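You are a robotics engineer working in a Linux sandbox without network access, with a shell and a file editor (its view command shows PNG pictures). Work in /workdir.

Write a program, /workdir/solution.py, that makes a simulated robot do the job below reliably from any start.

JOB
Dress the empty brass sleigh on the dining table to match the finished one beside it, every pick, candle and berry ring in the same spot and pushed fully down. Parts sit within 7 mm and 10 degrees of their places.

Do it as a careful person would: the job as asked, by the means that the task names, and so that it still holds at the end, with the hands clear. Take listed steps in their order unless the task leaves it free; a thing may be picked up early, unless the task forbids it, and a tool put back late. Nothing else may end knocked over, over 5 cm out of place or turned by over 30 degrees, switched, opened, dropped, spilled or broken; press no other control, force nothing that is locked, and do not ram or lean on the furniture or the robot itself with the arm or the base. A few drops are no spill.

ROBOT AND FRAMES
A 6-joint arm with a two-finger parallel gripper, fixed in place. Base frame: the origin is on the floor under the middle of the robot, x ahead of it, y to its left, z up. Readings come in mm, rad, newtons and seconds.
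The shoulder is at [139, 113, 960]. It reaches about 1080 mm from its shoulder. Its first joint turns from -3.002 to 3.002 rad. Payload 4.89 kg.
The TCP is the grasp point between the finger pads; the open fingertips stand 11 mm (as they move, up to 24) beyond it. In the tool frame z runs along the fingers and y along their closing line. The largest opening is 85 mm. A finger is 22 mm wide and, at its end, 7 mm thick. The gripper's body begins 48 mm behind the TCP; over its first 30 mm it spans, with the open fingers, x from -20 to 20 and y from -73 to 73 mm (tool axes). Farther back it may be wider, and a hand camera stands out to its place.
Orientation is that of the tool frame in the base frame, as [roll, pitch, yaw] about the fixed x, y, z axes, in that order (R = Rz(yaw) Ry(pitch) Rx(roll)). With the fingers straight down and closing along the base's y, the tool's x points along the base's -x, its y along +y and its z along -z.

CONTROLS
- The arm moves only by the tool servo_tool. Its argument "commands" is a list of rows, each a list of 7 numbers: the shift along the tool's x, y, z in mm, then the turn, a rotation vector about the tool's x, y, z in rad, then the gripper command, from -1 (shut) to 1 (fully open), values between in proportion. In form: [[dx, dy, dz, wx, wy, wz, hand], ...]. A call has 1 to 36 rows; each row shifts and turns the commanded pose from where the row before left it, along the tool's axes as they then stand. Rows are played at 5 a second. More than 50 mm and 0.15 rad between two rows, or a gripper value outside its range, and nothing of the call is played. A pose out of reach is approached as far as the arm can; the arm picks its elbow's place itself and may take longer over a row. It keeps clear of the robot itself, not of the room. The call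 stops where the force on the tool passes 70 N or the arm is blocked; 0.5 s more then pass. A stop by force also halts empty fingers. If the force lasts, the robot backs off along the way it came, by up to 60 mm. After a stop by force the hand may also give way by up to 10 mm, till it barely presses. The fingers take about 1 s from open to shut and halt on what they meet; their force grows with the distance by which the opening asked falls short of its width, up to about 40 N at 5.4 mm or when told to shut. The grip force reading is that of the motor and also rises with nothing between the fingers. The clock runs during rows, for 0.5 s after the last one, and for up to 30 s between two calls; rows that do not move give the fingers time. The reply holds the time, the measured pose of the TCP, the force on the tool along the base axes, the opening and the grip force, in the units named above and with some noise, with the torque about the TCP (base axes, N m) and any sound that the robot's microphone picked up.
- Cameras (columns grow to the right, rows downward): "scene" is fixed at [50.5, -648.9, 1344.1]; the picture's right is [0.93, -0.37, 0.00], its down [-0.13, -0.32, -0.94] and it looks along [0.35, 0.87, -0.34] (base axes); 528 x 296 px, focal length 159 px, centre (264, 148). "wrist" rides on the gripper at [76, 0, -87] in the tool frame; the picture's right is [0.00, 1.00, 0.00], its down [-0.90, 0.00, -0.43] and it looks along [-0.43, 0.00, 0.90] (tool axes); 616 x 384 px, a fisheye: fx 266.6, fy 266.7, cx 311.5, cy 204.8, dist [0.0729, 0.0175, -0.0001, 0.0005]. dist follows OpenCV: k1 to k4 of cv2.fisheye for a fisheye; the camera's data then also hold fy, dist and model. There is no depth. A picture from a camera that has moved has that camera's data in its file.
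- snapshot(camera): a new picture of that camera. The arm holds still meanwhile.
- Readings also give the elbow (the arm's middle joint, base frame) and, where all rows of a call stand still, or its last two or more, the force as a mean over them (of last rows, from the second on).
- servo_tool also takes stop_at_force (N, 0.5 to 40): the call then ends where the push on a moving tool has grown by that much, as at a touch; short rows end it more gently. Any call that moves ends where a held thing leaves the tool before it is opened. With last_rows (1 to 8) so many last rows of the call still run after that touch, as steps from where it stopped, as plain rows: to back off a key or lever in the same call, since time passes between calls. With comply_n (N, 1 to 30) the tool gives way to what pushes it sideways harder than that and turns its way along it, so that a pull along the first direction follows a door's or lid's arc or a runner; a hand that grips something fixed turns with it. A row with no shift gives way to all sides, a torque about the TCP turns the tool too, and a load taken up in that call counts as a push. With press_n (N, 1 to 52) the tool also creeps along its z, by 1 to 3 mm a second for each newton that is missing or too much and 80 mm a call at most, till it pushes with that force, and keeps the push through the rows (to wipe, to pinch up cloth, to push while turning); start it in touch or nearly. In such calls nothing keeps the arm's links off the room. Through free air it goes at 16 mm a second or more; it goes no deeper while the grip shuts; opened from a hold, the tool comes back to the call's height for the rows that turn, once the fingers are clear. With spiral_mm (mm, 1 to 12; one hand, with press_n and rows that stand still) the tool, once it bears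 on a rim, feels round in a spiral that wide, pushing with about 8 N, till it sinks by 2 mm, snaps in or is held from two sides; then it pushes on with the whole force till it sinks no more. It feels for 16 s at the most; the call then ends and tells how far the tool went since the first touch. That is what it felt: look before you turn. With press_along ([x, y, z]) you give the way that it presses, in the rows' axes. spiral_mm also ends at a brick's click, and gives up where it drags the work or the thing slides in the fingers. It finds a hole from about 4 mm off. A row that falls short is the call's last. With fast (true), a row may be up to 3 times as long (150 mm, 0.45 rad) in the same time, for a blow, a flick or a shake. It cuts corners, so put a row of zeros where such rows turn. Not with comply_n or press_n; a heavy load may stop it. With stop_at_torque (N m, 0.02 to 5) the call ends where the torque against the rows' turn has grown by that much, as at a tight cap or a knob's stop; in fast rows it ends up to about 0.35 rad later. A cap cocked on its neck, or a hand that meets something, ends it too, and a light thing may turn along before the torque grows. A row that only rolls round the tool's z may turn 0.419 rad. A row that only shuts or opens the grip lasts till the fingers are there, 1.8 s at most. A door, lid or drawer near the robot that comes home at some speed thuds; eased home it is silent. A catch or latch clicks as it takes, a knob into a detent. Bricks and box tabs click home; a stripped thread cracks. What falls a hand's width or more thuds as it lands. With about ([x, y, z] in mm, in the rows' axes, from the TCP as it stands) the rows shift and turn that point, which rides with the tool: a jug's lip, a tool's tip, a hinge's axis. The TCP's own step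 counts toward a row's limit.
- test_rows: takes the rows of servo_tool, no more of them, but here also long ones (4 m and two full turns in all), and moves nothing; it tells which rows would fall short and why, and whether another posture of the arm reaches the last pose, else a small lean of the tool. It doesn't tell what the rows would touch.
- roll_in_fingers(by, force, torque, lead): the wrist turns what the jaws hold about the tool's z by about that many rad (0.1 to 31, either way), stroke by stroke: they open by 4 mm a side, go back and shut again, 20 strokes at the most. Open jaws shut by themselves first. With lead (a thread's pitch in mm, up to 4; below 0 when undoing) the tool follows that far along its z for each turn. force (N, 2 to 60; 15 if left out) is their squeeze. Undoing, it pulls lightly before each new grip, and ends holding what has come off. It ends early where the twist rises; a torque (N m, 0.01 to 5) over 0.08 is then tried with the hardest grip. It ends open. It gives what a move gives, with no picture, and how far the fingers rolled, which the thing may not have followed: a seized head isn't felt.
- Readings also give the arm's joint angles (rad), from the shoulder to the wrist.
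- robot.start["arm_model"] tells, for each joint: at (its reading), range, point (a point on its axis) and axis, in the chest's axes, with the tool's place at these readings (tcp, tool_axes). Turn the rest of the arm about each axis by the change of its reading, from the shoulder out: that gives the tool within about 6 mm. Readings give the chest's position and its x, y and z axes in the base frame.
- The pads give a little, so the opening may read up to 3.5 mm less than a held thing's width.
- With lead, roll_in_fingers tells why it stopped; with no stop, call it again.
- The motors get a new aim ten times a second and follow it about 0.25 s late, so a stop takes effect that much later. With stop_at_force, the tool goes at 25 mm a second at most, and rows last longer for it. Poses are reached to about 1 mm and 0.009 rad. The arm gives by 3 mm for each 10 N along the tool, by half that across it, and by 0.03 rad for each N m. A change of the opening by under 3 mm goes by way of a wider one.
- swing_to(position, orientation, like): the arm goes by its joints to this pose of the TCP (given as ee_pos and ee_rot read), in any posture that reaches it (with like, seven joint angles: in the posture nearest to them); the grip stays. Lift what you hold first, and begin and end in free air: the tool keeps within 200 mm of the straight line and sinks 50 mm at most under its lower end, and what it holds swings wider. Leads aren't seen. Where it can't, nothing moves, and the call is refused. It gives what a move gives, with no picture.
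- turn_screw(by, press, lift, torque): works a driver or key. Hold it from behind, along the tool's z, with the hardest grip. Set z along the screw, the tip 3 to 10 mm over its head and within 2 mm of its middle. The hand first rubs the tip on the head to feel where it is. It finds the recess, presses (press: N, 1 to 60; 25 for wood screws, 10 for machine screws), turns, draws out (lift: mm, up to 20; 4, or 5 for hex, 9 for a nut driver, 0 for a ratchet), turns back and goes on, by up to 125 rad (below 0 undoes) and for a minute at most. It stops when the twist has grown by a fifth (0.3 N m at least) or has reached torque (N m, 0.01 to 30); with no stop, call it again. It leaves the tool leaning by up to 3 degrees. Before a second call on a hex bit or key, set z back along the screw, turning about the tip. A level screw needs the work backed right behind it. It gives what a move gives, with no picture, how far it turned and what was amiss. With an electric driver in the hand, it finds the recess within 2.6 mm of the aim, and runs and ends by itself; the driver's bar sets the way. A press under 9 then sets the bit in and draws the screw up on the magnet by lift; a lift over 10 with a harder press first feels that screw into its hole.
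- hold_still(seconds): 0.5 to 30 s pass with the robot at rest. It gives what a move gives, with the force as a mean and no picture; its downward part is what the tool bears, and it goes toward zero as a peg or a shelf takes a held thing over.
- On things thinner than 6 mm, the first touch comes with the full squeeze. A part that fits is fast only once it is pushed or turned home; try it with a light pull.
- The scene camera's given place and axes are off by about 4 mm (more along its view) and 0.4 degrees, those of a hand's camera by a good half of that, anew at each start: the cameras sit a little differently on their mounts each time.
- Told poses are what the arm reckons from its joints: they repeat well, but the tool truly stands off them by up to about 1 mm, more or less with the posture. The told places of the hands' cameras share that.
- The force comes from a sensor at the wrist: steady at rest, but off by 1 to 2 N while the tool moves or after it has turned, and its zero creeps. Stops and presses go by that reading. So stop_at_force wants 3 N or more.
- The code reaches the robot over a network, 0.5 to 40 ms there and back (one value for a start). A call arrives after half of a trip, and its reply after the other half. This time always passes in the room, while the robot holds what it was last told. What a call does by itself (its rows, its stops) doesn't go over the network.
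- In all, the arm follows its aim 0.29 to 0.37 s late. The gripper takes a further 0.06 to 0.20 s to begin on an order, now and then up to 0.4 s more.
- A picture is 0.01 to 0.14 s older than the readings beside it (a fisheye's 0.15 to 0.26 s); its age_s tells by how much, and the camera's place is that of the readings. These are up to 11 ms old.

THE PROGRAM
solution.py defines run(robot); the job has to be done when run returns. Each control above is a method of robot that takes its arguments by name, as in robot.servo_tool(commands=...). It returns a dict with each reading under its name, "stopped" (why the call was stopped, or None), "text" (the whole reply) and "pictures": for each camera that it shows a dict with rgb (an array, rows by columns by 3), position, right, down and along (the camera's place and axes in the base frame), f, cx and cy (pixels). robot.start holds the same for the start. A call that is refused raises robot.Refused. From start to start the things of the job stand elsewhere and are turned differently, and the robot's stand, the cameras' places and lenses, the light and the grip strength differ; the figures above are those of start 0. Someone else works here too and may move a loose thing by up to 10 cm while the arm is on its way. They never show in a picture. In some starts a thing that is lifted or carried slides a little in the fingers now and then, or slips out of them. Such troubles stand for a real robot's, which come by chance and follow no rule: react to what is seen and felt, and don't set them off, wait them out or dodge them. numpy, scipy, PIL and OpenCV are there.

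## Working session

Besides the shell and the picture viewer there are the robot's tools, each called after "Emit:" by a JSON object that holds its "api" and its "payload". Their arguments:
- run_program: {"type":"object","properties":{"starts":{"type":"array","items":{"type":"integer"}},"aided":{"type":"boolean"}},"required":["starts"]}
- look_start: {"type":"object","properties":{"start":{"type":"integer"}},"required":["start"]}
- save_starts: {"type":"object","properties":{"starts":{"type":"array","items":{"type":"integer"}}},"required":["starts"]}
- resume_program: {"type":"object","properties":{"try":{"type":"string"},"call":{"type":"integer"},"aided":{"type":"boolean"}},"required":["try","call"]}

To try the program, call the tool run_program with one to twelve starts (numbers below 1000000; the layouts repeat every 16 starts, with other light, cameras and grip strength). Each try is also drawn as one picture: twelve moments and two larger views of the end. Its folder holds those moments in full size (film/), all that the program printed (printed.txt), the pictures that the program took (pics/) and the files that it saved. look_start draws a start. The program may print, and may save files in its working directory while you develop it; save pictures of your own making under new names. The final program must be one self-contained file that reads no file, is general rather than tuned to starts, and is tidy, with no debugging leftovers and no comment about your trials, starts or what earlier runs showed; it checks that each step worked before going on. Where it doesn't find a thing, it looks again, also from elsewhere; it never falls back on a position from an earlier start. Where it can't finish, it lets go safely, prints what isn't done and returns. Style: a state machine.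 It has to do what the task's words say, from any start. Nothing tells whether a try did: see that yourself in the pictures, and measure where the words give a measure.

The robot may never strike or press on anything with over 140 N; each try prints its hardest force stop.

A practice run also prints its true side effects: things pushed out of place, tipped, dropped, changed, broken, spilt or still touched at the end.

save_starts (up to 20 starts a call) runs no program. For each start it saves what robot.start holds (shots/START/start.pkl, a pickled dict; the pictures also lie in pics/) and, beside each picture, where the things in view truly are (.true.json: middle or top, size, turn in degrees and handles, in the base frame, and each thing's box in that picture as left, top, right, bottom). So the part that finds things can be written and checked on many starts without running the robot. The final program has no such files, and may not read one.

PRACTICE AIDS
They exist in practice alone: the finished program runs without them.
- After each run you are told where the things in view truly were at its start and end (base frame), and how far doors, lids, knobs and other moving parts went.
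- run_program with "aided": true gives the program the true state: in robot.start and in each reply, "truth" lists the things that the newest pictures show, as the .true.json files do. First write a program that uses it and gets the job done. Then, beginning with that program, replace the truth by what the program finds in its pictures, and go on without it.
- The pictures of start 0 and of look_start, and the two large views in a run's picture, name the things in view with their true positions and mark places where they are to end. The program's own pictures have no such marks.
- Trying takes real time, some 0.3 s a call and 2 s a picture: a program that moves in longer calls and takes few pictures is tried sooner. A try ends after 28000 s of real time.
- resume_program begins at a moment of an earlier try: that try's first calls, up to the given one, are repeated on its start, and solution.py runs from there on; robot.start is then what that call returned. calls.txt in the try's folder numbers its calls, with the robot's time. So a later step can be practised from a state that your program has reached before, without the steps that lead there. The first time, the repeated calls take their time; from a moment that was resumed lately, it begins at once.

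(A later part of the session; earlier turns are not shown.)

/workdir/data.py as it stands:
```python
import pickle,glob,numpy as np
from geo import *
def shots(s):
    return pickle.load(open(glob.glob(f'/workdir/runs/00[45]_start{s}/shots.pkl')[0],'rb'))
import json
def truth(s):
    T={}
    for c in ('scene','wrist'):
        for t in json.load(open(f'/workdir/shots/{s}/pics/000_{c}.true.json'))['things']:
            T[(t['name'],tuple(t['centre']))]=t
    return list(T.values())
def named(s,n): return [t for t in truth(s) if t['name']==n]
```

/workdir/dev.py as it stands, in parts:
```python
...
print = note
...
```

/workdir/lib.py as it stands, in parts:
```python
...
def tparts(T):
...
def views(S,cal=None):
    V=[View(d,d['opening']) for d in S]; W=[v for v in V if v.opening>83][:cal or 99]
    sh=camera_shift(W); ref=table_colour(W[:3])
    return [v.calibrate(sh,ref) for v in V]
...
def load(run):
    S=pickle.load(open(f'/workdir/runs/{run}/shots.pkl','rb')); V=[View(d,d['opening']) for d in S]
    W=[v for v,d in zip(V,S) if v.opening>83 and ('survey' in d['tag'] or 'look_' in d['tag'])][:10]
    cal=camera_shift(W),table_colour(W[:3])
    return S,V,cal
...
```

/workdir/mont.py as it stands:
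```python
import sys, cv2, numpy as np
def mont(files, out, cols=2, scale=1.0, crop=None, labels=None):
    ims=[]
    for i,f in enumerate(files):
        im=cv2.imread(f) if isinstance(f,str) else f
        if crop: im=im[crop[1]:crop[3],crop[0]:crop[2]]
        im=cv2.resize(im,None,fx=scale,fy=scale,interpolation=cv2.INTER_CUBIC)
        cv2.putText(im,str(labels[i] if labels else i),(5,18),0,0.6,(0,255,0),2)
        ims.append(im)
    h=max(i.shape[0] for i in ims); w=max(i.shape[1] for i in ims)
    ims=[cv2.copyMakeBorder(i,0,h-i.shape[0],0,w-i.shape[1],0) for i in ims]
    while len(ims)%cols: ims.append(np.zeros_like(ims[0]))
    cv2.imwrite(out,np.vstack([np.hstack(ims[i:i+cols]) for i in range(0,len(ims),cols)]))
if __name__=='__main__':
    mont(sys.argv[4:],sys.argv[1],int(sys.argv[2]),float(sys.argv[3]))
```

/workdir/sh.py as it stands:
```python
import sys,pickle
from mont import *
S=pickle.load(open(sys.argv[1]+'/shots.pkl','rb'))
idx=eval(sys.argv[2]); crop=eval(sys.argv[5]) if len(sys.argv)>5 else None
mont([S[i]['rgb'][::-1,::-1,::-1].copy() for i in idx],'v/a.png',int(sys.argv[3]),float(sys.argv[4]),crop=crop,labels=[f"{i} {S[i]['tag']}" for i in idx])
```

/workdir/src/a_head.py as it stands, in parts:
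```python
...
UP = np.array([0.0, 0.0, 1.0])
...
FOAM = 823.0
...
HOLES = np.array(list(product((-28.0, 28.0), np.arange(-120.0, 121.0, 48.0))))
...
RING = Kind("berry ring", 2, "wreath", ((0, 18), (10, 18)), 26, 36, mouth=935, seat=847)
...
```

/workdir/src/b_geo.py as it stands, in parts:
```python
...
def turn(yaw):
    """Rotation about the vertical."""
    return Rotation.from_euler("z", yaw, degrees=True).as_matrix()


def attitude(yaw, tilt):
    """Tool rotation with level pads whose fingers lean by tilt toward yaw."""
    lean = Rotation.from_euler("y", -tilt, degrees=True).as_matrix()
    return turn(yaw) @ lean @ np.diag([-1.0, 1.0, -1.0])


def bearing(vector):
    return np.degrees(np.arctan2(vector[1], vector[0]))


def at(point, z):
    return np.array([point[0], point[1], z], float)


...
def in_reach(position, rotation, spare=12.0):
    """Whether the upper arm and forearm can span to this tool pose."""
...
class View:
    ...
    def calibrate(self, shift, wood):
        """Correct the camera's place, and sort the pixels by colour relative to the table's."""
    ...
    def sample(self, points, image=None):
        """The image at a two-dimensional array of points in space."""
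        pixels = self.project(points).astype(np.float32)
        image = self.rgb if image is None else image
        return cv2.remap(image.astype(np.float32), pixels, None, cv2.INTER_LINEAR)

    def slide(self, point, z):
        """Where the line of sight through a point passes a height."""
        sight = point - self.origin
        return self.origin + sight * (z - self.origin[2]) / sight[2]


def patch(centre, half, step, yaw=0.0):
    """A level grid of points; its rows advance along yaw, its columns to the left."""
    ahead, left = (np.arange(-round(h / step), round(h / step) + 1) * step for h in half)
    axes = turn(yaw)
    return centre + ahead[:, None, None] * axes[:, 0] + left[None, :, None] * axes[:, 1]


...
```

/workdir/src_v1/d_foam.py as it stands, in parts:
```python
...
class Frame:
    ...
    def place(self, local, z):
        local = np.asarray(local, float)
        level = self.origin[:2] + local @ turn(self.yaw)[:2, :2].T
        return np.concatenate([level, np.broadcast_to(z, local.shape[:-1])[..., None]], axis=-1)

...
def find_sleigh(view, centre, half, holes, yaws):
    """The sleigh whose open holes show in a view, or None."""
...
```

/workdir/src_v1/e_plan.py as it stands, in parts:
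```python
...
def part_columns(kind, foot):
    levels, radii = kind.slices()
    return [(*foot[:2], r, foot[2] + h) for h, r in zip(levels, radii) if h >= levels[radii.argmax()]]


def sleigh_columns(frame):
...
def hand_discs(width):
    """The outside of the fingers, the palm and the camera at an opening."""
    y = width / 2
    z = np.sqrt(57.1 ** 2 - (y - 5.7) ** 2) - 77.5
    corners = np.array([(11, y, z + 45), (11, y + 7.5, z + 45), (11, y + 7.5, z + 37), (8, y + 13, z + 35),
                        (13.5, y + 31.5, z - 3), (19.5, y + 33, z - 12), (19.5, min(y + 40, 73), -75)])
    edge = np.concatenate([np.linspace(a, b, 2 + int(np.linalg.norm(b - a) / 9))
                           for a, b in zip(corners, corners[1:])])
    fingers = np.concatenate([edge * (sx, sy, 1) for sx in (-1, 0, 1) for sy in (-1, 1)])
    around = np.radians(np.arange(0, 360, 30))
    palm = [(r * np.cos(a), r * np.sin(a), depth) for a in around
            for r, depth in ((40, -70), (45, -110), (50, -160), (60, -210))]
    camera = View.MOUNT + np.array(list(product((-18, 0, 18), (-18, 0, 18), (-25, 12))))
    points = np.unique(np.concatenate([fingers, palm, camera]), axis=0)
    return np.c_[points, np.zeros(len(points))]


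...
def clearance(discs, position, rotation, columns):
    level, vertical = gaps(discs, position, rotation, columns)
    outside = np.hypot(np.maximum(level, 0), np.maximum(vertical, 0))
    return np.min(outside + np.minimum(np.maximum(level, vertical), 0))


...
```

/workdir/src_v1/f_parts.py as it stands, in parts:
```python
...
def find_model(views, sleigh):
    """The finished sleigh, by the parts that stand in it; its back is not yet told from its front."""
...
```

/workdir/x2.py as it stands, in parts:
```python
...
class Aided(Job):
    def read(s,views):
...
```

```bash
cd /workdir && for s in 0 1 2 4 5 6; do echo == $s; grep "^insert\|^rings" runs/011_start$s/log.txt | awk '{ if ($1=="rings") print; else {for(i=1;i<=NF;i++) if($i=="short") printf "%s:%s ", $2, $(i+1)} }'; echo; grep "^sight" runs/011_start$s/log.txt | awk '{for(i=2;i<=NF;i++) if($i ~ /^0\./) {printf "%s:%s ", $2, $i; break}}'; echo; grep -c heard runs/011_start$s/log.txt; done
```

```text
== 0
rings [array([ 780.24297603, -517.03698506,  760.        ]), array([ 748.24297603, -619.53698506,  760.        ])] [0.44074931740760803, 0.39594700932502747]
candle:-0.5 candle:-0.4 taper:0.5 taper:0.2 berry:0.2 berry:0.2 berry:0.39 berry:0.49 fir:0.29 fir:0.59 reindeer:-0.8 cone:-0.8 blue:-0.7 gold:-0.6 poinsettia:0.39 poinsettia:0.2 
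candle:0.89 candle:0.91 taper:0.87 taper:0.84 berry:0.69 berry:0.75 berry:0.64 berry:0.68 fir:0.68 fir:0.68 reindeer:0.78 cone:0.77 blue:0.92 gold:0.78 poinsettia:0.41 poinsettia:0.63 
0
== 1
rings [array([ 621.37855744, -628.3938414 ,  760.        ]), array([ 691.87855744, -659.3938414 ,  760.        ])] [0.4191010892391205, 0.4337046146392822]
candle:-1.0 candle:-1.2 taper:0.2 taper:1.89 berry:0.3 berry:-0.1 berry:0.29 berry:24.49 berry:-0.3 fir:25.78 fir:-0.42 fir:0.28 reindeer:-0.51 cone:-0.6 blue:-0.41 gold:-0.7 poinsettia:20.9 poinsettia:27.2 poinsettia:-0.51 poinsettia:24.1 poinsettia:10.3 poinsettia:4.69 poinsettia:23.98 poinsettia:23.69 poinsettia:23.5 poinsettia:23.9 poinsettia:23.39 
candle:0.7 candle:0.67 taper:0.89 taper:0.81 berry:0.73 berry:0.68 berry:0.68 berry:0.68 fir:0.69 fir:0.66 reindeer:0.77 cone:0.73 blue:0.92 gold:0.67 poinsettia:0.58 poinsettia:0.62 
0
== 2
rings [array([ 797.0004732 , -433.74521102,  760.        ]), array([ 779.5004732 , -506.74521102,  760.        ])] [0.4546773135662079, 0.43035566806793213]
candle:-0.8 candle:-0.7 taper:0.69 taper:0.2 berry:0.2 berry:0.1 berry:0.18 berry:0.68 fir:0.18 fir:24.39 fir:-0.22 reindeer:-0.41 cone:-0.6 blue:-0.41 gold:-0.5 poinsettia:0.5 poinsettia:0.6 
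candle:0.63 candle:0.88 taper:0.82 taper:0.88 berry:0.69 berry:0.69 berry:0.63 berry:0.66 fir:0.72 fir:0.71 reindeer:0.77 cone:0.78 blue:0.92 gold:0.62 poinsettia:0.6 poinsettia:0.6 
0
== 4
rings [array([ 672.30242665, -511.11577164,  760.        ]), array([ 597.30242665, -496.61577164,  760.        ])] [0.4609110653400421, 0.340828537940979]
candle:20.5 candle:26.8 candle:-0.52 candle:-0.59 taper:0.5 taper:0.3 berry:-0.2 berry:0.1 berry:24.08 berry:0.09 berry:24.17 berry:-0.09 fir:23.98 fir:0.09 fir:23.89 fir:0.21 reindeer:21.3 reindeer:25.89 reindeer:-0.63 cone:22.3 cone:24.3 cone:0.09 blue:-0.59 gold:-0.2 poinsettia:0.39 poinsettia:21.8 poinsettia:26.0 poinsettia:-0.41 
candle:0.53 candle:0.83 taper:0.87 taper:0.85 berry:0.72 berry:0.72 berry:0.64 berry:0.68 fir:0.74 fir:0.7 reindeer:0.78 cone:0.79 blue:0.93 gold:0.39 poinsettia:0.58 poinsettia:0.61 
0
== 5
rings [array([ 737.05875008, -492.17958825,  760.        ]), array([ 730.05875008, -568.17958825,  760.        ])] [0.46368515491485596, 0.42769238352775574, 0.1613723635673523]
candle:-0.8 candle:-1.0 taper:-0.01 taper:0.59 berry:-0.4 berry:-0.1 berry:0.08 berry:0.19 fir:0.08 fir:0.49 reindeer:-0.91 cone:-0.8 blue:5.62 blue:5.8 blue:23.3 blue:3.2 gold:-0.7 poinsettia:0.3 poinsettia:0.3 
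candle:0.9 candle:0.93 taper:0.88 taper:0.85 berry:0.65 berry:0.7 berry:0.65 berry:0.66 fir:0.66 fir:0.69 reindeer:0.78 cone:0.72 blue:0.93 gold:0.58 poinsettia:0.56 poinsettia:0.54 
0
== 6
rings [array([ 708.25423898, -537.4696087 ,  760.        ]), array([ 664.75423898, -631.9696087 ,  760.        ])] [0.4051254987716675, 0.39015302062034607]
candle:-0.5 candle:-0.91 taper:0.2 taper:0.5 berry:-0.7 berry:0.1 berry:0.08 berry:0.28 fir:0.09 fir:0.29 reindeer:-0.91 cone:-0.7 blue:-0.8 gold:-0.4 poinsettia:0.3 poinsettia:0.09 
candle:0.71 candle:0.89 taper:0.83 taper:0.86 berry:0.68 berry:0.72 berry:0.6 berry:0.62 fir:0.64 fir:0.68 reindeer:0.77 cone:0.7 blue:0.92 gold:0.58 poinsettia:0.61 poinsettia:0.61 
0
```

```bash
cd /workdir && tail -135 runs/011_start1/log.txt | grep -v "^track" | cut -c1-215 | sed 's/the force on the tool changed.*//' | head -50; echo; tail -26 runs/011_start7/log.txt | cut -c1-200 | head -18
```

```text
  # 373 travel<carry t 523.6 [756.5, -358.6, 964.7] [3.141, 0.525, -2.199] F [-0.1, 0.0, -0.8] T [0.04, -0.03, 0.0] w 44.8 43.1  
  # 374 travel<carry t 525.2 [755.5, -358.1, 915.3] [3.141, 0.525, -2.199] F [-0.3, 0.2, -0.5] T [0.01, -0.05, -0.02] w 44.8 43.2  ['mean force: [0.21, -0.07, -0.74]']
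  pic 95 carry
  # 376 align t 527.0 [755.0, -358.4, 900.6] [-3.142, 0.525, -2.197] F [-0.1, -0.3, -0.2] T [0.05, -0.03, -0.01] w 44.8 43.6  ['mean force: [-0.07, -0.46, -0.31]']
  pic 96 align
align poinsettia target [755.34, -358.31, 832.87] exp [755.17, -357.17, 833.05] seen [755.47, -357.94, 833.05]
  # 378 insert t 528.4 [755.6, -358.1, 889.8] [-3.141, 0.525, -2.199] F [-0.4, 0.6, 0.6] T [-0.13, -0.01, -0.04] w 44.8 43.2  
  # 379 insert t 529.6 [754.5, -359.1, 886.7] [3.142, 0.52, -2.199] F [0.2, 0.0, -0.2] T [-0.05, 0.03, -0.01] w 44.8 43.4 stopped in row 3: 
insert poinsettia short 20.9 F [0.27, 0.46, 0.11] off [-0.82, -1.53]
  pic 97 insert
  # 381 insert t 530.7 [755.4, -357.7, 898.0] [3.14, 0.521, -2.199] F [0.1, -0.2, -0.8] T [0.07, -0.01, 0.0] w 44.8 42.9  
  # 382 align t 531.9 [755.4, -357.7, 897.7] [3.14, 0.521, -2.199] F [0.4, 0.2, 0.0] T [-0.03, 0.06, 0.03] w 44.8 43.4  ['mean force: [-0.02, 0.04, -0.11]']
  pic 98 align
align poinsettia target [755.09, -358.31, 832.66] exp [755.6, -357.51, 833.1] seen [754.1, -359.25, 833.1]
  # 384 insert t 533.4 [756.1, -356.6, 890.2] [3.142, 0.521, -2.199] F [-0.7, 0.5, 4.6] T [-0.06, 0.05, -0.01] w 44.8 43.3  
  # 385 insert t 534.3 [756.1, -356.7, 890.2] [3.142, 0.521, -2.199] F [0.5, 0.1, 0.9] T [0.01, 0.0, 0.01] w 44.8 43.1 stopped in row 2: 
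insert poinsettia short 27.2 F [0.52, 0.06, 1.01] off [-0.43, -0.81]
  pic 99 insert
  # 387 insert t 535.4 [757.1, -356.8, 901.5] [3.142, 0.52, -2.199] F [0.3, 0.4, -0.1] T [-0.05, 0.03, -0.01] w 44.8 43.6  
  # 388 align t 536.7 [756.3, -355.9, 901.6] [3.14, 0.521, -2.199] F [0.3, -0.1, -0.2] T [0.04, 0.04, 0.02] w 44.8 43.0  ['mean force: [0.28, -0.04, -0.35]']
  pic 100 align
align poinsettia target [754.84, -358.31, 833.16] exp [754.73, -357.45, 833.41] seen [756.75, -354.96, 833.41]
  # 390 align t 538.1 [754.3, -358.0, 901.7] [3.14, 0.521, -2.199] F [-0.5, -0.5, -0.5] T [0.08, -0.08, 0.01] w 44.8 43.1  ['mean force: [-0.4, -0.28, -0.34]']
  pic 101 align
align poinsettia target [754.84, -358.31, 833.16] exp [754.77, -357.0, 833.29] seen [754.63, -357.18, 833.29]
  # 392 insert t 539.5 [753.6, -359.7, 891.2] [3.14, 0.521, -2.199] F [0.3, 0.3, 0.8] T [-0.09, 0.07, 0.01] w 44.8 42.8  
  # 393 insert t 541.9 [753.7, -359.9, 866.0] [-3.136, 0.525, -2.195] F [0.3, -0.2, 0.5] T [0.05, -0.04, 0.0] w 44.8 43.2 stopped in row 10: 
insert poinsettia short -0.51 F [2.87, 0.83, 5.18] off [0.9, -0.05]
  # 394 release t 543.3 [753.6, -360.0, 866.0] [-3.136, 0.527, -2.195] F [-0.8, 0.9, 6.4] T [0.08, -0.03, -0.03] w 44.8 42.8  ['mean force: [-0.82, 0.8, 6.1]']
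pressed poinsettia -0.51 [-0.82, 0.8, 6.1]
  # 395 grip<release t 545.2 [753.7, -359.9, 866.1] [-3.136, 0.525, -2.195] F [-0.2, -0.4, -0.3] T [0.08, -0.04, -0.02] w 50.9 0.0  ['mean force: [-0.08, -0.03, 0.06]']
  # 396 release t 546.8 [753.8, -359.6, 893.4] [-3.136, 0.525, -2.195] F [0.4, -0.1, -0.5] T [0.05, 0.03, 0.01] w 50.9 0.2  
  pic 102 release
approach poinsettia 5 [30.0, 35.38, 33.86] 2.6 2.6
  # 398 travel<locate t 548.4 [753.9, -359.9, 964.1] [-3.136, 0.525, -2.195] F [-0.1, -0.5, -0.7] T [0.11, -0.03, 0.0] w 50.9 0.0  
  # 399 travel<locate t 551.7 [649.3, 67.2, 965.1] [-3.136, 0.524, -2.526] F [0.1, -0.6, 0.1] T [0.11, 0.02, 0.0] w 50.9 0.0  
  # 400 travel<locate t 553.7 [649.4, 66.1, 878.1] [3.135, 0.527, -2.529] F [0.3, -1.3, -0.2] T [0.18, 0.03, 0.06] w 50.9 0.0  ['mean force: [0.38, -0.98, 0.01]']
  # 401 grip<locate t 555.4 [649.5, 66.0, 878.1] [3.135, 0.527, -2.52] F [0.1, -1.0, -0.3] T [0.15, 0.0, 0.03] w 60.8 0.1  ['mean force: [0.07, -0.73, -0.23]']
  pic 103 locate
sight poinsettia 0.62 [649.38, 66.11, 765.3] [648.88, 68.11, 765.3]
  # 403 grasp t 556.3 [649.3, 68.1, 878.3] [3.135, 0.527, -2.52] F [0.2, -0.7, -0.1] T [0.11, 0.03, 0.03] w 60.8 0.1  
  # 404 grasp t 559.1 [648.3, 68.0, 832.9] [3.135, 0.527, -2.52] F [0.1, -0.5, 0.2] T [0.06, 0.05, 0.04] w 60.8 0.1  
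  pic 104 grasp
  # 406 grip<grasp t 561.0 [648.4, 67.8, 833.5] [3.135, 0.527, -2.52] F [-0.5, -0.6, 0.7] T [0.03, -0.01, 0.0] w 44.8 43.5  ['mean force: [-0.19, -0.62, 0.67]']
  # 407 grasp t 562.6 [648.1, 67.9, 865.0] [3.135, 0.527, -2.52] F [-0.1, -0.1, -0.5] T [0.02, -0.03, -0.02] w 44.8 43.4  
  # 408 travel<carry t 564.1 [648.4, 68.9, 978.9] [3.133, 0.524, -2.523] F [-0.3, -0.1, -0.4] T [0.03, -0.03, -0.02] w 44.8 42.8  
  # 409 travel<carry t 566.7 [756.9, -214.6, 979.1] [3.14, 0.52, -2.554] F [0.3, -0.2, -0.1] T [0.03, 0.05, 0.01] w 44.8 43.1  
  # 410 travel<carry t 568.5 [758.7, -213.4, 915.1] [-3.138, 0.527, -2.55] F [0.0, -0.2, 0.2] T [0.02, 0.03, 0.0] w 44.8 43.4  ['mean force: [0.32, -0.13, 0.02]']
  pic 105 carry
  # 412 align t 570.3 [756.7, -214.3, 901.3] [-3.138, 0.527, -2.55] F [0.1, 0.1, -0.2] T [-0.01, 0.01, -0.01] w 44.8 42.8  ['mean force: [-0.19, -0.15, -0.16]']

  # 131 insert t 188.6 [892.9, -298.2, 873.0] [-3.14, 0.52, -3.059] F [0.8, 0.0, 0.4] T [-0.03, 0.09, -0.01] w 33.7 31.6 stopped in row 26: the force on the tool changed by as much as was asked; the c
insert berry ring short -0.2 F [0.65, 0.71, 4.52] off [1.33, 0.55]
  # 132 release t 190.0 [892.9, -298.2, 873.0] [-3.138, 0.522, -3.058] F [0.9, 0.6, 5.3] T [-0.02, 0.17, -0.02] w 33.7 31.9  ['mean force: [0.89, 0.62, 5.17]']
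pressed berry ring -0.2 [0.89, 0.62, 5.17]
  # 133 grip<release t 191.9 [892.9, -298.2, 873.0] [-3.14, 0.52, -3.059] F [0.5, 0.4, 0.1] T [-0.06, 0.09, -0.02] w 42.0 0.1  ['mean force: [0.36, 0.24, 0.19]']
  # 134 release t 193.5 [892.9, -298.6, 900.3] [-3.14, 0.52, -3.059] F [-0.1, -0.1, -0.9] T [0.0, -0.08, -0.01] w 42.0 0.0  
  pic 35 release
approach berry ring 10 [30.0, -46.66, 4.61] -7.51 6.0
  # 136 travel<locate t 195.2 [892.7, -298.6, 973.2] [-3.14, 0.518, -3.06] F [0.7, 0.0, -1.0] T [-0.02, 0.02, 0.0] w 42.0 0.1  
  # 137 travel<locate t 197.4 [706.4, -506.4, 973.9] [3.135, 0.527, 2.325] F [1.7, 0.5, 0.1] T [-0.12, 0.2, -0.14] w 42.0 0.1  
  # 138 travel<locate t 200.0 [707.0, -506.8, 832.4] [3.14, 0.519, 2.326] F [1.8, 0.4, 2.9] T [-0.04, 0.21, -0.14] w 42.0 0.3  ['mean force: [1.7, 0.29, 2.59]']
  # 139 grip<locate t 201.7 [707.5, -506.6, 831.9] [-3.138, 0.52, 2.328] F [1.2, 0.0, 3.7] T [0.07, 0.14, -0.1] w 52.4 0.4  ['mean force: [1.45, 0.25, 3.56]']
  pic 36 locate
sight berry ring 0.66 [707.04, -506.31, 760.0] [708.04, -509.81, 760.0]
  # 141 grasp t 202.5 [708.4, -509.3, 831.6] [-3.138, 0.518, 2.33] F [2.3, 0.9, 2.2] T [-0.09, 0.28, -0.18] w 52.4 0.2  
  # 142 grasp t 203.6 [708.3, -509.5, 831.5] [-3.138, 0.518, 2.33] F [-0.1, -0.3, 1.5] T [0.09, 0.01, -0.01] w 52.4 0.2 stopped in row 3: the force on the tool changed by as much as was asked; the com
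Traceback (most recent call last):
  File "solution.py", line 1006, in run
```

```bash
cd /workdir && tail -86 runs/011_start1/log.txt | grep -v "^track" | cut -c1-175 | head -24; grep -n -A32 "^approach blue" runs/011_start5/log.txt | tail -18| cut -c1-175;  python3 sh.py runs/011_start1 "[105,106,107,108,109,111]" 2 1.1
```

```text
  # 407 grasp t 562.6 [648.1, 67.9, 865.0] [3.135, 0.527, -2.52] F [-0.1, -0.1, -0.5] T [0.02, -0.03, -0.02] w 44.8 43.4  
  # 408 travel<carry t 564.1 [648.4, 68.9, 978.9] [3.133, 0.524, -2.523] F [-0.3, -0.1, -0.4] T [0.03, -0.03, -0.02] w 44.8 42.8  
  # 409 travel<carry t 566.7 [756.9, -214.6, 979.1] [3.14, 0.52, -2.554] F [0.3, -0.2, -0.1] T [0.03, 0.05, 0.01] w 44.8 43.1  
  # 410 travel<carry t 568.5 [758.7, -213.4, 915.1] [-3.138, 0.527, -2.55] F [0.0, -0.2, 0.2] T [0.02, 0.03, 0.0] w 44.8 43.4  ['mean force: [0.32, -0.13, 0.02]']
  pic 105 carry
  # 412 align t 570.3 [756.7, -214.3, 901.3] [-3.138, 0.527, -2.55] F [0.1, 0.1, -0.2] T [-0.01, 0.01, -0.01] w 44.8 42.8  ['mean force: [-0.19, -0.15, -0.16]']
  pic 106 align
align poinsettia target [757.95, -214.59, 832.93] exp [757.83, -214.14, 833.29] seen [758.48, -215.09, 833.29]
  # 414 insert t 571.7 [757.9, -213.4, 890.6] [-3.138, 0.527, -2.55] F [0.1, -0.3, -0.1] T [0.04, -0.01, 0.02] w 44.8 43.4  
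  # 415 insert t 572.8 [757.8, -213.4, 890.3] [-3.138, 0.527, -2.55] F [0.4, 0.4, 0.5] T [-0.05, 0.04, -0.01] w 44.8 43.4 stopped in row 3: the force on the tool changed by as
insert poinsettia short 24.1 F [0.59, 0.55, 0.66] off [0.83, -0.25]
  pic 107 insert
  # 417 insert t 573.9 [757.2, -213.4, 901.2] [-3.138, 0.527, -2.55] F [-0.4, -0.2, -0.2] T [0.04, -0.05, -0.03] w 44.8 43.4  
  # 418 align t 575.1 [757.3, -213.4, 901.4] [-3.138, 0.527, -2.55] F [0.0, -0.2, 0.0] T [0.01, 0.01, 0.01] w 44.8 43.4  ['mean force: [-0.09, 0.0, -0.09]']
  pic 108 align
align poinsettia target [757.95, -214.59, 832.96] exp [758.98, -214.1, 832.99] seen [759.17, -213.97, 832.99]
  # 420 insert t 576.5 [756.7, -212.8, 891.9] [-3.138, 0.527, -2.55] F [0.4, 0.5, 0.6] T [-0.07, 0.1, 0.0] w 44.8 43.1  
  # 421 insert t 578.3 [756.4, -213.6, 876.9] [-3.135, 0.522, -2.55] F [-0.3, -0.6, 0.0] T [-0.06, -0.04, -0.02] w 44.8 43.4 stopped in row 6: the force on the tool changed by
insert poinsettia short 10.3 F [-0.21, -0.6, 0.09] off [-0.57, -0.67]
  pic 109 insert
  # 423 insert t 579.8 [757.3, -213.0, 901.5] [3.14, 0.525, -2.553] F [-0.1, -0.6, -0.8] T [0.09, -0.06, 0.01] w 44.8 43.3  
  # 424 align t 581.0 [757.3, -212.8, 901.7] [3.14, 0.525, -2.553] F [0.3, 0.6, 0.0] T [-0.08, 0.04, -0.01] w 44.8 43.6  ['mean force: [0.14, 0.46, 0.04]']
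  pic 110 align
align poinsettia target [757.7, -214.59, 832.94] exp [758.32, -213.31, 833.23] seen [758.13, -213.44, 833.23]
415-  pic 78 carry
416-track 3 3 [855.6, -213.58, 823.0] -11.51
417-  # 314 align t 445.0 [842.5, -138.1, 890.1] [3.14, 0.529, -2.562] F [0.2, -0.3, -0.1] T [0.04, 0.01, 0.02] w 35.5 25.8  ['mean force: [-0.18, -0.17, 0.04]']
418-  pic 79 align
419-track 3 3 [855.97, -213.47, 823.0] -11.56
420-align blue ball target [842.79, -137.44, 831.97] exp [843.39, -137.33, 832.85] seen [839.57, -136.86, 832.85]
421-  # 316 align t 446.5 [845.1, -138.2, 889.4] [3.14, 0.529, -2.562] F [-0.2, -0.1, 0.2] T [0.0, 0.01, -0.01] w 35.5 26.2  ['mean force: [-0.08, 0.13, 0.28]']
422-  pic 80 align
423-track 3 3 [855.54, -213.79, 823.0] -11.42
424-align blue ball target [842.22, -137.82, 831.97] exp [841.78, -137.43, 831.67] seen [841.91, -137.62, 831.67]
425-  # 318 insert t 448.1 [845.9, -139.1, 881.0] [3.14, 0.529, -2.562] F [0.1, 0.3, -0.4] T [-0.03, -0.02, -0.03] w 35.5 25.6  
426-  # 319 insert t 450.1 [845.5, -138.0, 861.5] [3.141, 0.52, -2.56] F [-0.6, 1.1, -1.5] T [-0.02, 0.03, -0.01] w 35.5 25.9 stopped in row 8: the force on the tool changed b
427-insert blue ball short 5.62 F [-0.52, 0.97, -1.78] off [-0.24, 0.46]
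428-  pic 81 insert
429-  # 321 insert t 451.6 [845.7, -139.0, 890.9] [-3.14, 0.522, -2.56] F [-0.1, -0.2, -0.4] T [0.04, -0.03, 0.0] w 35.5 25.8  
430-  # 322 align t 452.8 [846.3, -138.0, 890.6] [-3.14, 0.522, -2.56] F [0.0, -0.3, 0.1] T [0.03, 0.02, 0.02] w 35.5 26.4  ['mean force: [0.07, -0.34, -0.05]']
431-  pic 82 align
432-track 3 3 [855.66, -213.65, 823.0] -11.47
```

View /workdir/v/a.png

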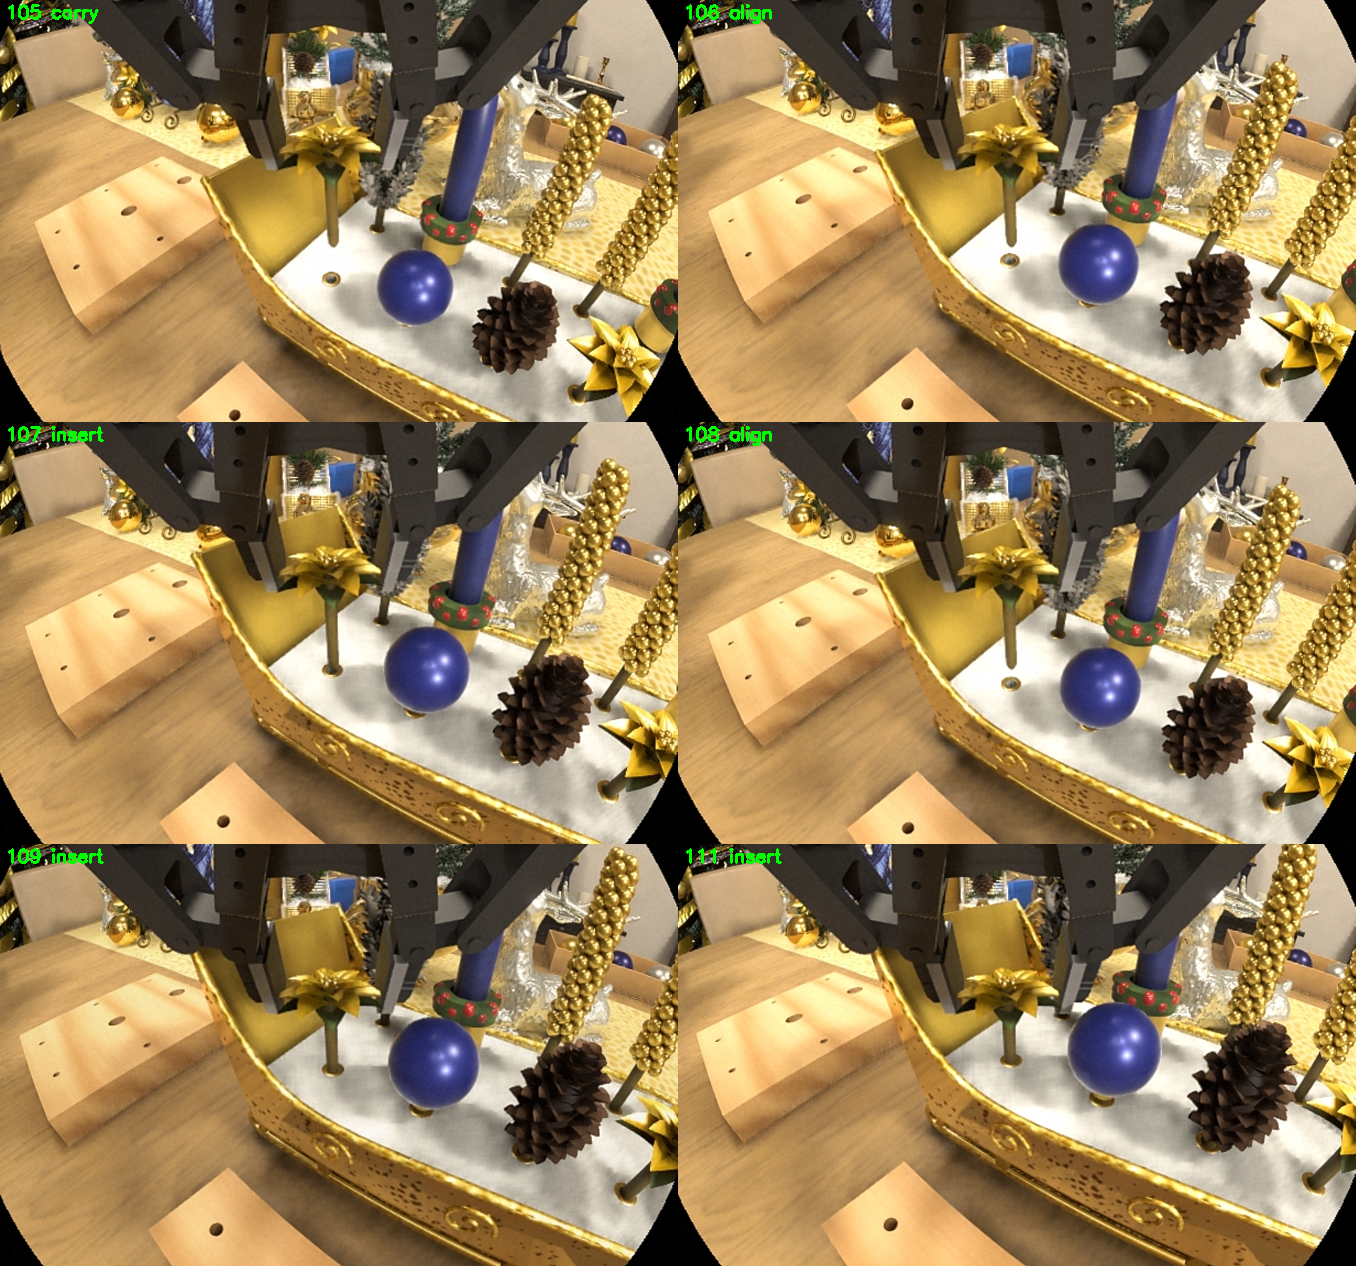

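```bash
cd /workdir && cat > t18.py <<'E'
from lib import *
import sys,re
ims=[];lab=[]
for s,picks in ((1,(0,8,12,16,22)),(4,(0,1,9,14,18)),(0,(0,6,9,13,15)),(5,(0,7,10,13,15))):
    run=f'011_start{s}'; S,V,cal=load(run); L=open(f'runs/{run}/log.txt').read().split('\n'); A=[]
    for l in L:
        if l.startswith('  pic'): n=int(l.split()[1])
        if l.startswith('align') and 'taper' not in l and 'ring' not in l: last=(n,l)
        if l.startswith('insert') and 'taper' not in l and 'ring' not in l: A.append((*last,l))
    print(s,cal[0],len(A))
    for n,l,r in [A[i] for i in np.linspace(0,len(A)-1,6).astype(int)]:
        v=V[n].calibrate(*cal); t,e,seen=[np.array(eval(x)) for x in re.findall(r'\[.*?\]',l)]
        yaw=bearing(t-v.origin); c=at(t,FOAM); P=patch(c+turn(yaw)@(8,0,0),(18,11),.1,yaw); im=v.sample(P)[...,::-1].astype(np.uint8).copy()
        px=lambda p:tuple((((p-P[0,0])@turn(yaw))[1::-1]*10).astype(int))
        cv2.circle(im,px(c),55,(0,0,255),1); cv2.circle(im,px(v.slide(seen,FOAM)),3,(0,0,255),-1)
        ims.append(im[::-1,::-1].copy()); lab.append(l.split()[1][:4]+' '+r.split('short')[1].split()[0])
mont(ims,'v/a.png',8,.8,labels=lab)
E
python3 t18.py
```

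```text
1 [ 1.18 -2.03 -6.32] 23
4 [-0.2  -2.02 -2.19] 24
0 [-0.83  0.7   1.55] 12
5 [-2.77  0.24  3.56] 15
```

View /workdir/v/a.png

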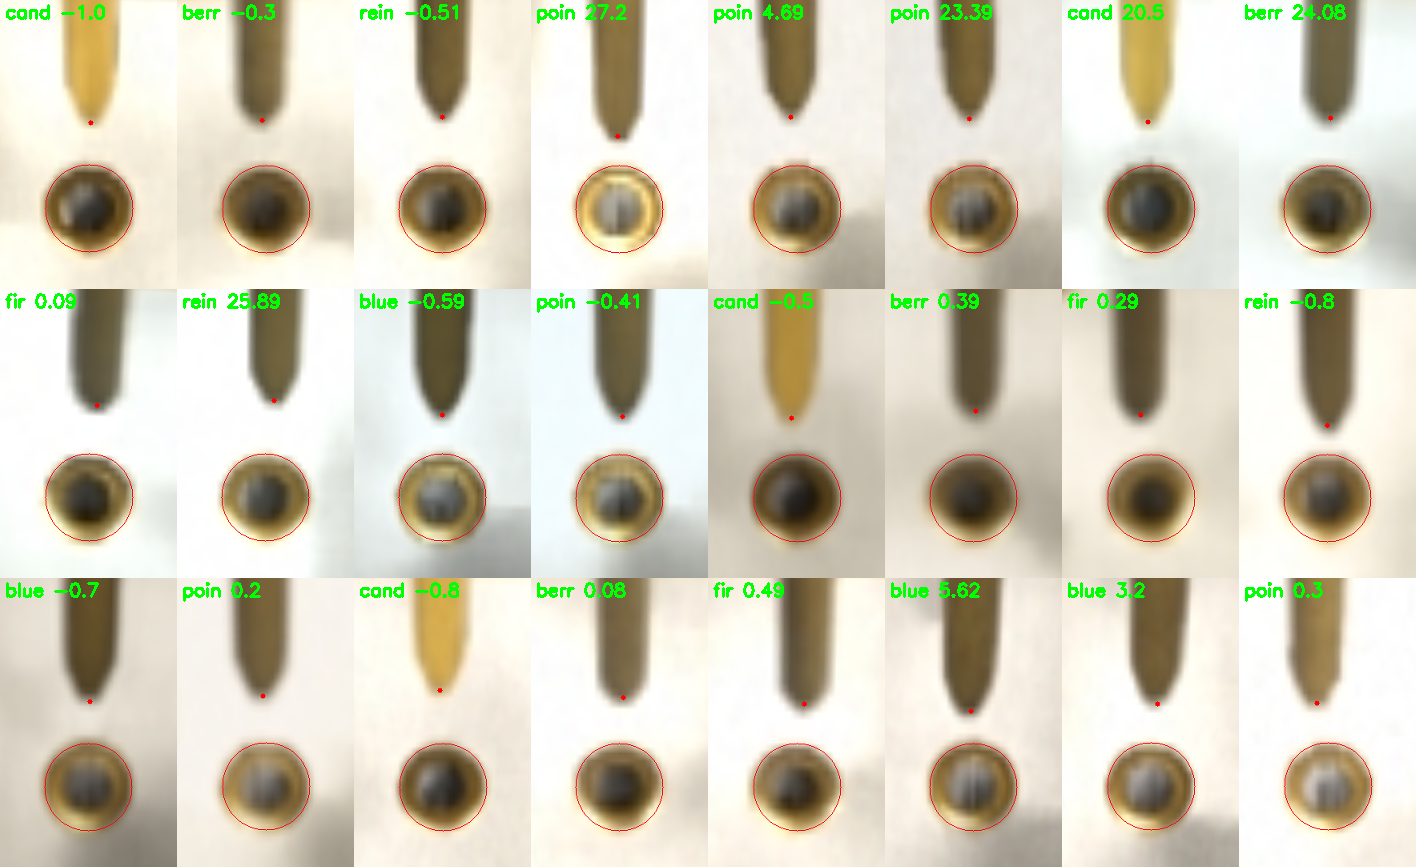

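```bash
cd /workdir && cat > t19.py <<'E'
from lib import *
import sys,re
for run in sys.argv[1:]:
    L=open(f'runs/{run}/log.txt').read().split('\n'); out=[]
    for i,l in enumerate(L):
        if l.startswith('approach'): yaw=eval(re.findall(r'\[.*?\]',l)[0])[2]
        if l.startswith('  #'): p=np.array(eval(re.findall(r'\[.*?\]',l)[0]))
        if l.startswith('align') and 'None' not in l: t,e,seen=[np.array(eval(x)) for x in re.findall(r'\[.*?\]',l)]; off=seen-p
        if l.startswith('insert') and 'ring' not in l and 'taper' not in l:
            a,b=[(np.array(eval(re.findall(r'\[.*?\]',L[k])[0]))+off-t)@turn(yaw) for k in (i-2,i-1)]
            sh=float(l.split('short')[1].split()[0])
            out.append(f"{l.split()[1][:4]}({a[0]:+.1f},{a[1]:+.1f})({b[0]:+.1f},{b[1]:+.1f}){'MISS%.1f'%sh if sh>4 else ' %.1f'%sh}")
    print(run,' | '.join(out))
E
python3 t19.py 011_start{1,4,2,0}
```

```text
011_start1 cand(+0.5,+1.2)(+0.5,+0.4) -1.0 | cand(+0.5,-0.2)(+0.7,+0.1) -1.2 | berr(+0.1,+1.3)(-0.1,+0.7) 0.3 | berr(+0.9,+0.1)(+0.9,-0.1)MISS24.5 | berr(+0.7,+1.7)(+0.3,+0.8) -0.3 | fir(+0.5,+0.2)(+0.3,+0.2)MISS25.8 | fir(+0.5,+1.0)(+0.1,+0.7) -0.4 | fir(+0.2,+0.7)(-0.1,+0.3) 0.3 | rein(+1.0,+1.2)(+0.6,+0.8) -0.5 | cone(+1.1,-0.9)(+0.4,-0.3) -0.6 | blue(+0.6,+0.7)(+0.4,+0.7) -0.4 | gold(+0.8,+0.6)(+0.7,-0.1) -0.7 | poin(+1.0,-0.2)(-0.5,+0.1)MISS20.9 | poin(-0.0,+0.3)(-0.1,+0.3)MISS27.2 | poin(-1.0,+0.4)(-1.1,+0.2) -0.5 | poin(+1.7,-0.6)(+1.6,-0.6)MISS24.1 | poin(+1.2,+0.7)(+0.5,+0.2)MISS10.3 | poin(-2.6,+0.0)(-1.3,+0.3)MISS4.7 | poin(+2.6,+0.6)(+2.6,+0.5)MISS24.0 | poin(-3.5,+1.0)(-3.7,+0.7)MISS23.7 | poin(+4.9,-0.7)(+4.8,-0.7)MISS23.5 | poin(+0.9,+1.9)(+1.0,+2.1)MISS23.9 | poin(+1.5,-1.7)(+1.5,-1.6)MISS23.4
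011_start4 cand(+0.6,-0.5)(-0.1,-0.1)MISS20.5 | cand(+0.9,-1.0)(+0.8,-1.0)MISS26.8 | cand(-2.2,-0.5)(-0.9,+0.0) -0.5 | cand(+0.8,+0.1)(+0.4,-0.1) -0.6 | berr(+1.0,-1.2)(+1.1,-1.0)MISS24.1 | berr(+0.3,-0.9)(+0.6,-0.0) 0.1 | berr(+1.1,-0.2)(+1.0,-0.3)MISS24.2 | berr(+0.4,-0.4)(-0.0,-0.4) -0.1 | fir(+1.1,-1.0)(+1.3,-0.9)MISS24.0 | fir(+0.1,-1.6)(+0.1,-0.7) 0.1 | fir(+1.5,-0.3)(+0.9,-0.2)MISS23.9 | fir(+0.3,-1.4)(+0.8,-0.5) 0.2 | rein(+1.5,-0.5)(+0.9,-0.3)MISS21.3 | rein(+0.5,+0.1)(+0.4,+0.1)MISS25.9 | rein(-1.6,-0.5)(-1.5,-0.2) -0.6 | cone(+1.2,-1.3)(+0.9,-1.1)MISS22.3 | cone(+0.6,-0.2)(+0.3,-0.3)MISS24.3 | cone(-1.9,-0.6)(-1.2,+0.0) 0.1 | blue(+0.5,-0.7)(+0.5,+0.3) -0.6 | gold(+1.3,+0.1)(+1.1,+0.2) -0.2 | poin(-0.1,-0.6)(-0.5,+0.2) 0.4 | poin(-0.2,-0.7)(-0.3,-0.4)MISS21.8 | poin(-0.2,-0.2)(-0.4,-0.3)MISS26.0 | poin(-1.6,-0.9)(-1.1,-0.2) -0.4
011_start2 cand(+0.6,+0.7)(+0.8,+0.5) -0.8 | cand(+1.0,+0.5)(+1.0,+0.3) -0.7 | berr(-0.2,-0.2)(-0.4,+0.1) 0.2 | berr(-0.1,+0.2)(-0.2,+0.5) 0.7 | fir(+1.2,+0.0)(+1.4,+0.4) 0.2 | fir(+1.3,+0.3)(+1.2,+0.2)MISS24.4 | fir(-0.3,-0.4)(-0.5,+0.2) -0.2 | rein(+0.3,-0.2)(+0.4,-0.3) -0.4 | cone(+1.2,+0.0)(+0.6,-0.3) -0.6 | blue(+1.2,-0.0)(+0.4,+0.0) -0.4 | gold(+1.3,+0.0)(+0.5,-0.2) -0.5 | poin(+0.5,-0.4)(-0.6,+0.2) 0.5 | poin(+0.6,-0.1)(+0.2,+0.2) 0.6
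011_start0 cand(+0.7,-0.9)(+0.6,+0.0) -0.5 | cand(-0.4,-0.5)(+0.5,-0.2) -0.4 | berr(+0.2,-0.1)(+0.1,+0.4) 0.4 | berr(+0.1,-0.4)(-0.6,-0.1) 0.5 | fir(+0.6,+0.4)(+0.4,-0.0) 0.3 | fir(+0.2,+0.6)(+0.7,+0.5) 0.6 | rein(+0.1,-0.3)(+0.8,+0.1) -0.8 | cone(+0.3,-0.3)(+0.7,-0.3) -0.8 | blue(-0.5,+0.8)(-0.0,+0.7) -0.7 | gold(+0.7,-0.7)(+0.6,-0.3) -0.6 | poin(+0.0,-1.2)(-0.4,-1.0) 0.4 | poin(+0.8,+0.6)(-0.1,+0.3) 0.2
```

```bash
cd /workdir && cat > t20.py <<'E'
from lib import *
V=views(shots(11)); f=find_sleigh(V[1],[850,-270],(260,330),HOLES,np.arange(-25,25.1,1)); m=find_model(V[1:3],f); print(f,m)
C=np.array(sleigh_columns(f)+sleigh_columns(m)+[(*m.place(h,0)[:2],20,951 if i in(6,11) else 938 if i>5 else 865) for i,h in enumerate(HOLES)])
foot=np.array([848,-462,760.]); yaws=np.arange(-120,121,15); print(yaws)
for tilt in (-20,-10,0,10,20,30,45,60):
    print(tilt,np.array([clearance(hand_discs(44),foot+26*UP,attitude(y,tilt),C) for y in yaws]).round().astype(int),''.join('+' if in_reach(foot+26*UP,attitude(y,tilt)) else '-' for y in yaws))
mont([v.rgb[::-1,::-1,::-1].copy() for v in (V[2],V[3],V[5],V[6])],'v/a.png',2,1.1)
E
python3 t20.py
```

```text
Frame(origin=array([ 838.98, -236.82,  823.  ]), yaw=np.float64(-4.875684690228399)) Frame(origin=array([ 862.98, -692.82,    0.  ]), yaw=np.float64(1.0))
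[-120 -105  -90  -75  -60  -45  -30  -15    0   15   30   45   60   75   90  105  120]
-20 [-2 -4 -5 -1 -3 -3 -5 -4 -4 -4 -6 -7 -3 -3 -1 -3 -4] -------------++++
-10 [-4 -1 -3 -2 -4 -4 -3 -4 -5 -4 -5 -4 -4 -2 -1 -2 -3] -------------++++
0 [ 0  2  1  2  1 -4 -4 -5 -5 -4 -4 -4 -2 -3 -2 -3 -3] -----------------
10 [ -4   0  -1  -2  -3  -3  -3  -4  -4  -4  -3  -4  -4 -13 -14 -11 -16] -+++++++++++-----
20 [ -3  -3  -1  -3  -4  -3  -4  -7  -5  -5  -4  -4  -2 -15 -16 -12 -17] -+++++++++++-----
30 [ -7 -16 -16 -16 -16  -6  -8  -8  -5  -5  -6  -7  -4 -16 -16 -16 -16] -+++++++++++-----
45 [-13 -22 -38 -37 -33 -13 -16 -13  -4  -5  -7 -13 -11 -29 -42 -42 -25] -+++++++++++-----
60 [-22 -24 -49 -44 -34 -22 -23 -12  -4  -5  -7 -22 -22 -29 -47 -49 -26] -+++++++++++-----
```

View /workdir/v/a.png

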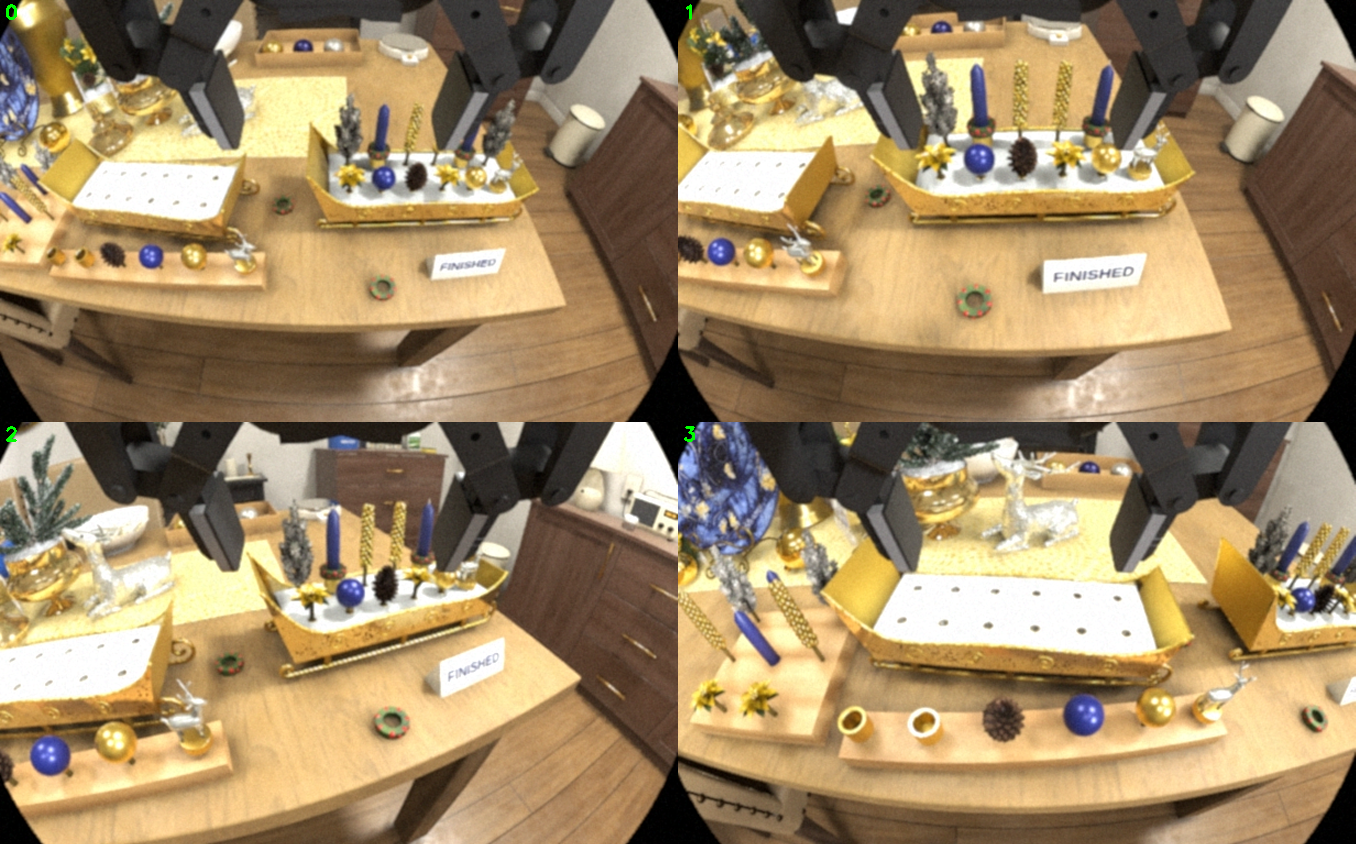

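```bash
cd /workdir && sed -i 's/((40, -70), (45, -110), (50, -160), (60, -210))/((39, -70), (39, -85), (40, -100), (40, -115), (42, -135), (45, -160), (55, -210))/' src/e_plan.py && cat > t20.py <<'E'
from lib import *
V=views(shots(11)); f=find_sleigh(V[1],[850,-270],(260,330),HOLES,np.arange(-25,25.1,1)); m=find_model(V[1:3],f); P=tparts(truth(11))
C=np.array(sleigh_columns(f)+sleigh_columns(m)+[(*m.place(h,0)[:2],20,951 if i in(6,11) else 938 if i>5 else 865) for i,h in enumerate(HOLES)]+sum([part_columns(p.kind,p.foot) for p in P if p.kind is not RING],[]))
foot=np.array([848,-462,760.]); yaws=np.arange(-90,91,10); print(yaws)
D=hand_discs(0)
for tilt in (10,15,20,25,30,35,40,45):
    def pose(y,dx=0):
        R=attitude(y,tilt); return foot+(dx,0,7)-R@(11,0,24),R
    print(tilt,np.array([min(clearance(D,*pose(y,dx),C) for dx in (0,-20,-40,-60,-80,-100)) for y in yaws]).round().astype(int),''.join('+' if in_reach(*pose(y)) else '-' for y in yaws))
print(hand_discs(0)[:,2].max(),hand_discs(36)[:,2].max(),hand_discs(85)[:,2].max())
E
python3 t20.py; python3 sh.py runs/011_start3 "[-2,-1]" 2 1.1
```

```text
[-90 -80 -70 -60 -50 -40 -30 -20 -10   0  10  20  30  40  50  60  70  80  90]
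10 [ -5  -5  -5  -6  -6  -6 -10 -10 -10 -12 -14  -9 -10  -9  -7 -12 -12  -9  -7] +++++++++++++++----
15 [ -8  -8  -8  -8 -10  -9 -11 -11 -13 -17 -12 -11 -10  -6 -10 -10 -13 -13 -14] +++++++++++++++----
20 [-10 -11  -8 -13 -11 -14 -14 -15 -16 -16 -12 -12  -7  -9  -8  -7 -14 -16 -17] +++++++++++++++----
25 [-12 -14 -12 -10 -12 -11 -10 -14 -14 -15 -14  -9  -9  -8  -6  -5 -11 -13 -13] +++++++++++++++----
30 [-13 -12 -14 -10  -8 -10 -13 -13 -15 -17 -13 -10  -9  -6  -4  -5 -13 -13 -14] +++++++++++++++----
35 [-20 -20 -20 -20 -10 -15 -14 -15 -15 -17 -13 -11  -7  -4  -4  -4 -14 -20 -20] +++++++++++++++----
40 [-31 -31 -31 -20 -13 -14 -12 -14 -16 -17 -14  -9  -5  -4  -3  -4 -17 -30 -31] +++++++++++++++----
45 [-42 -42 -39 -28 -15 -12 -12 -15 -18 -15 -12  -8  -3  -4  -4  -8 -16 -31 -39] +++++++++++++++----
24.314786807661264 23.259483498325203 11.159706824485212
```

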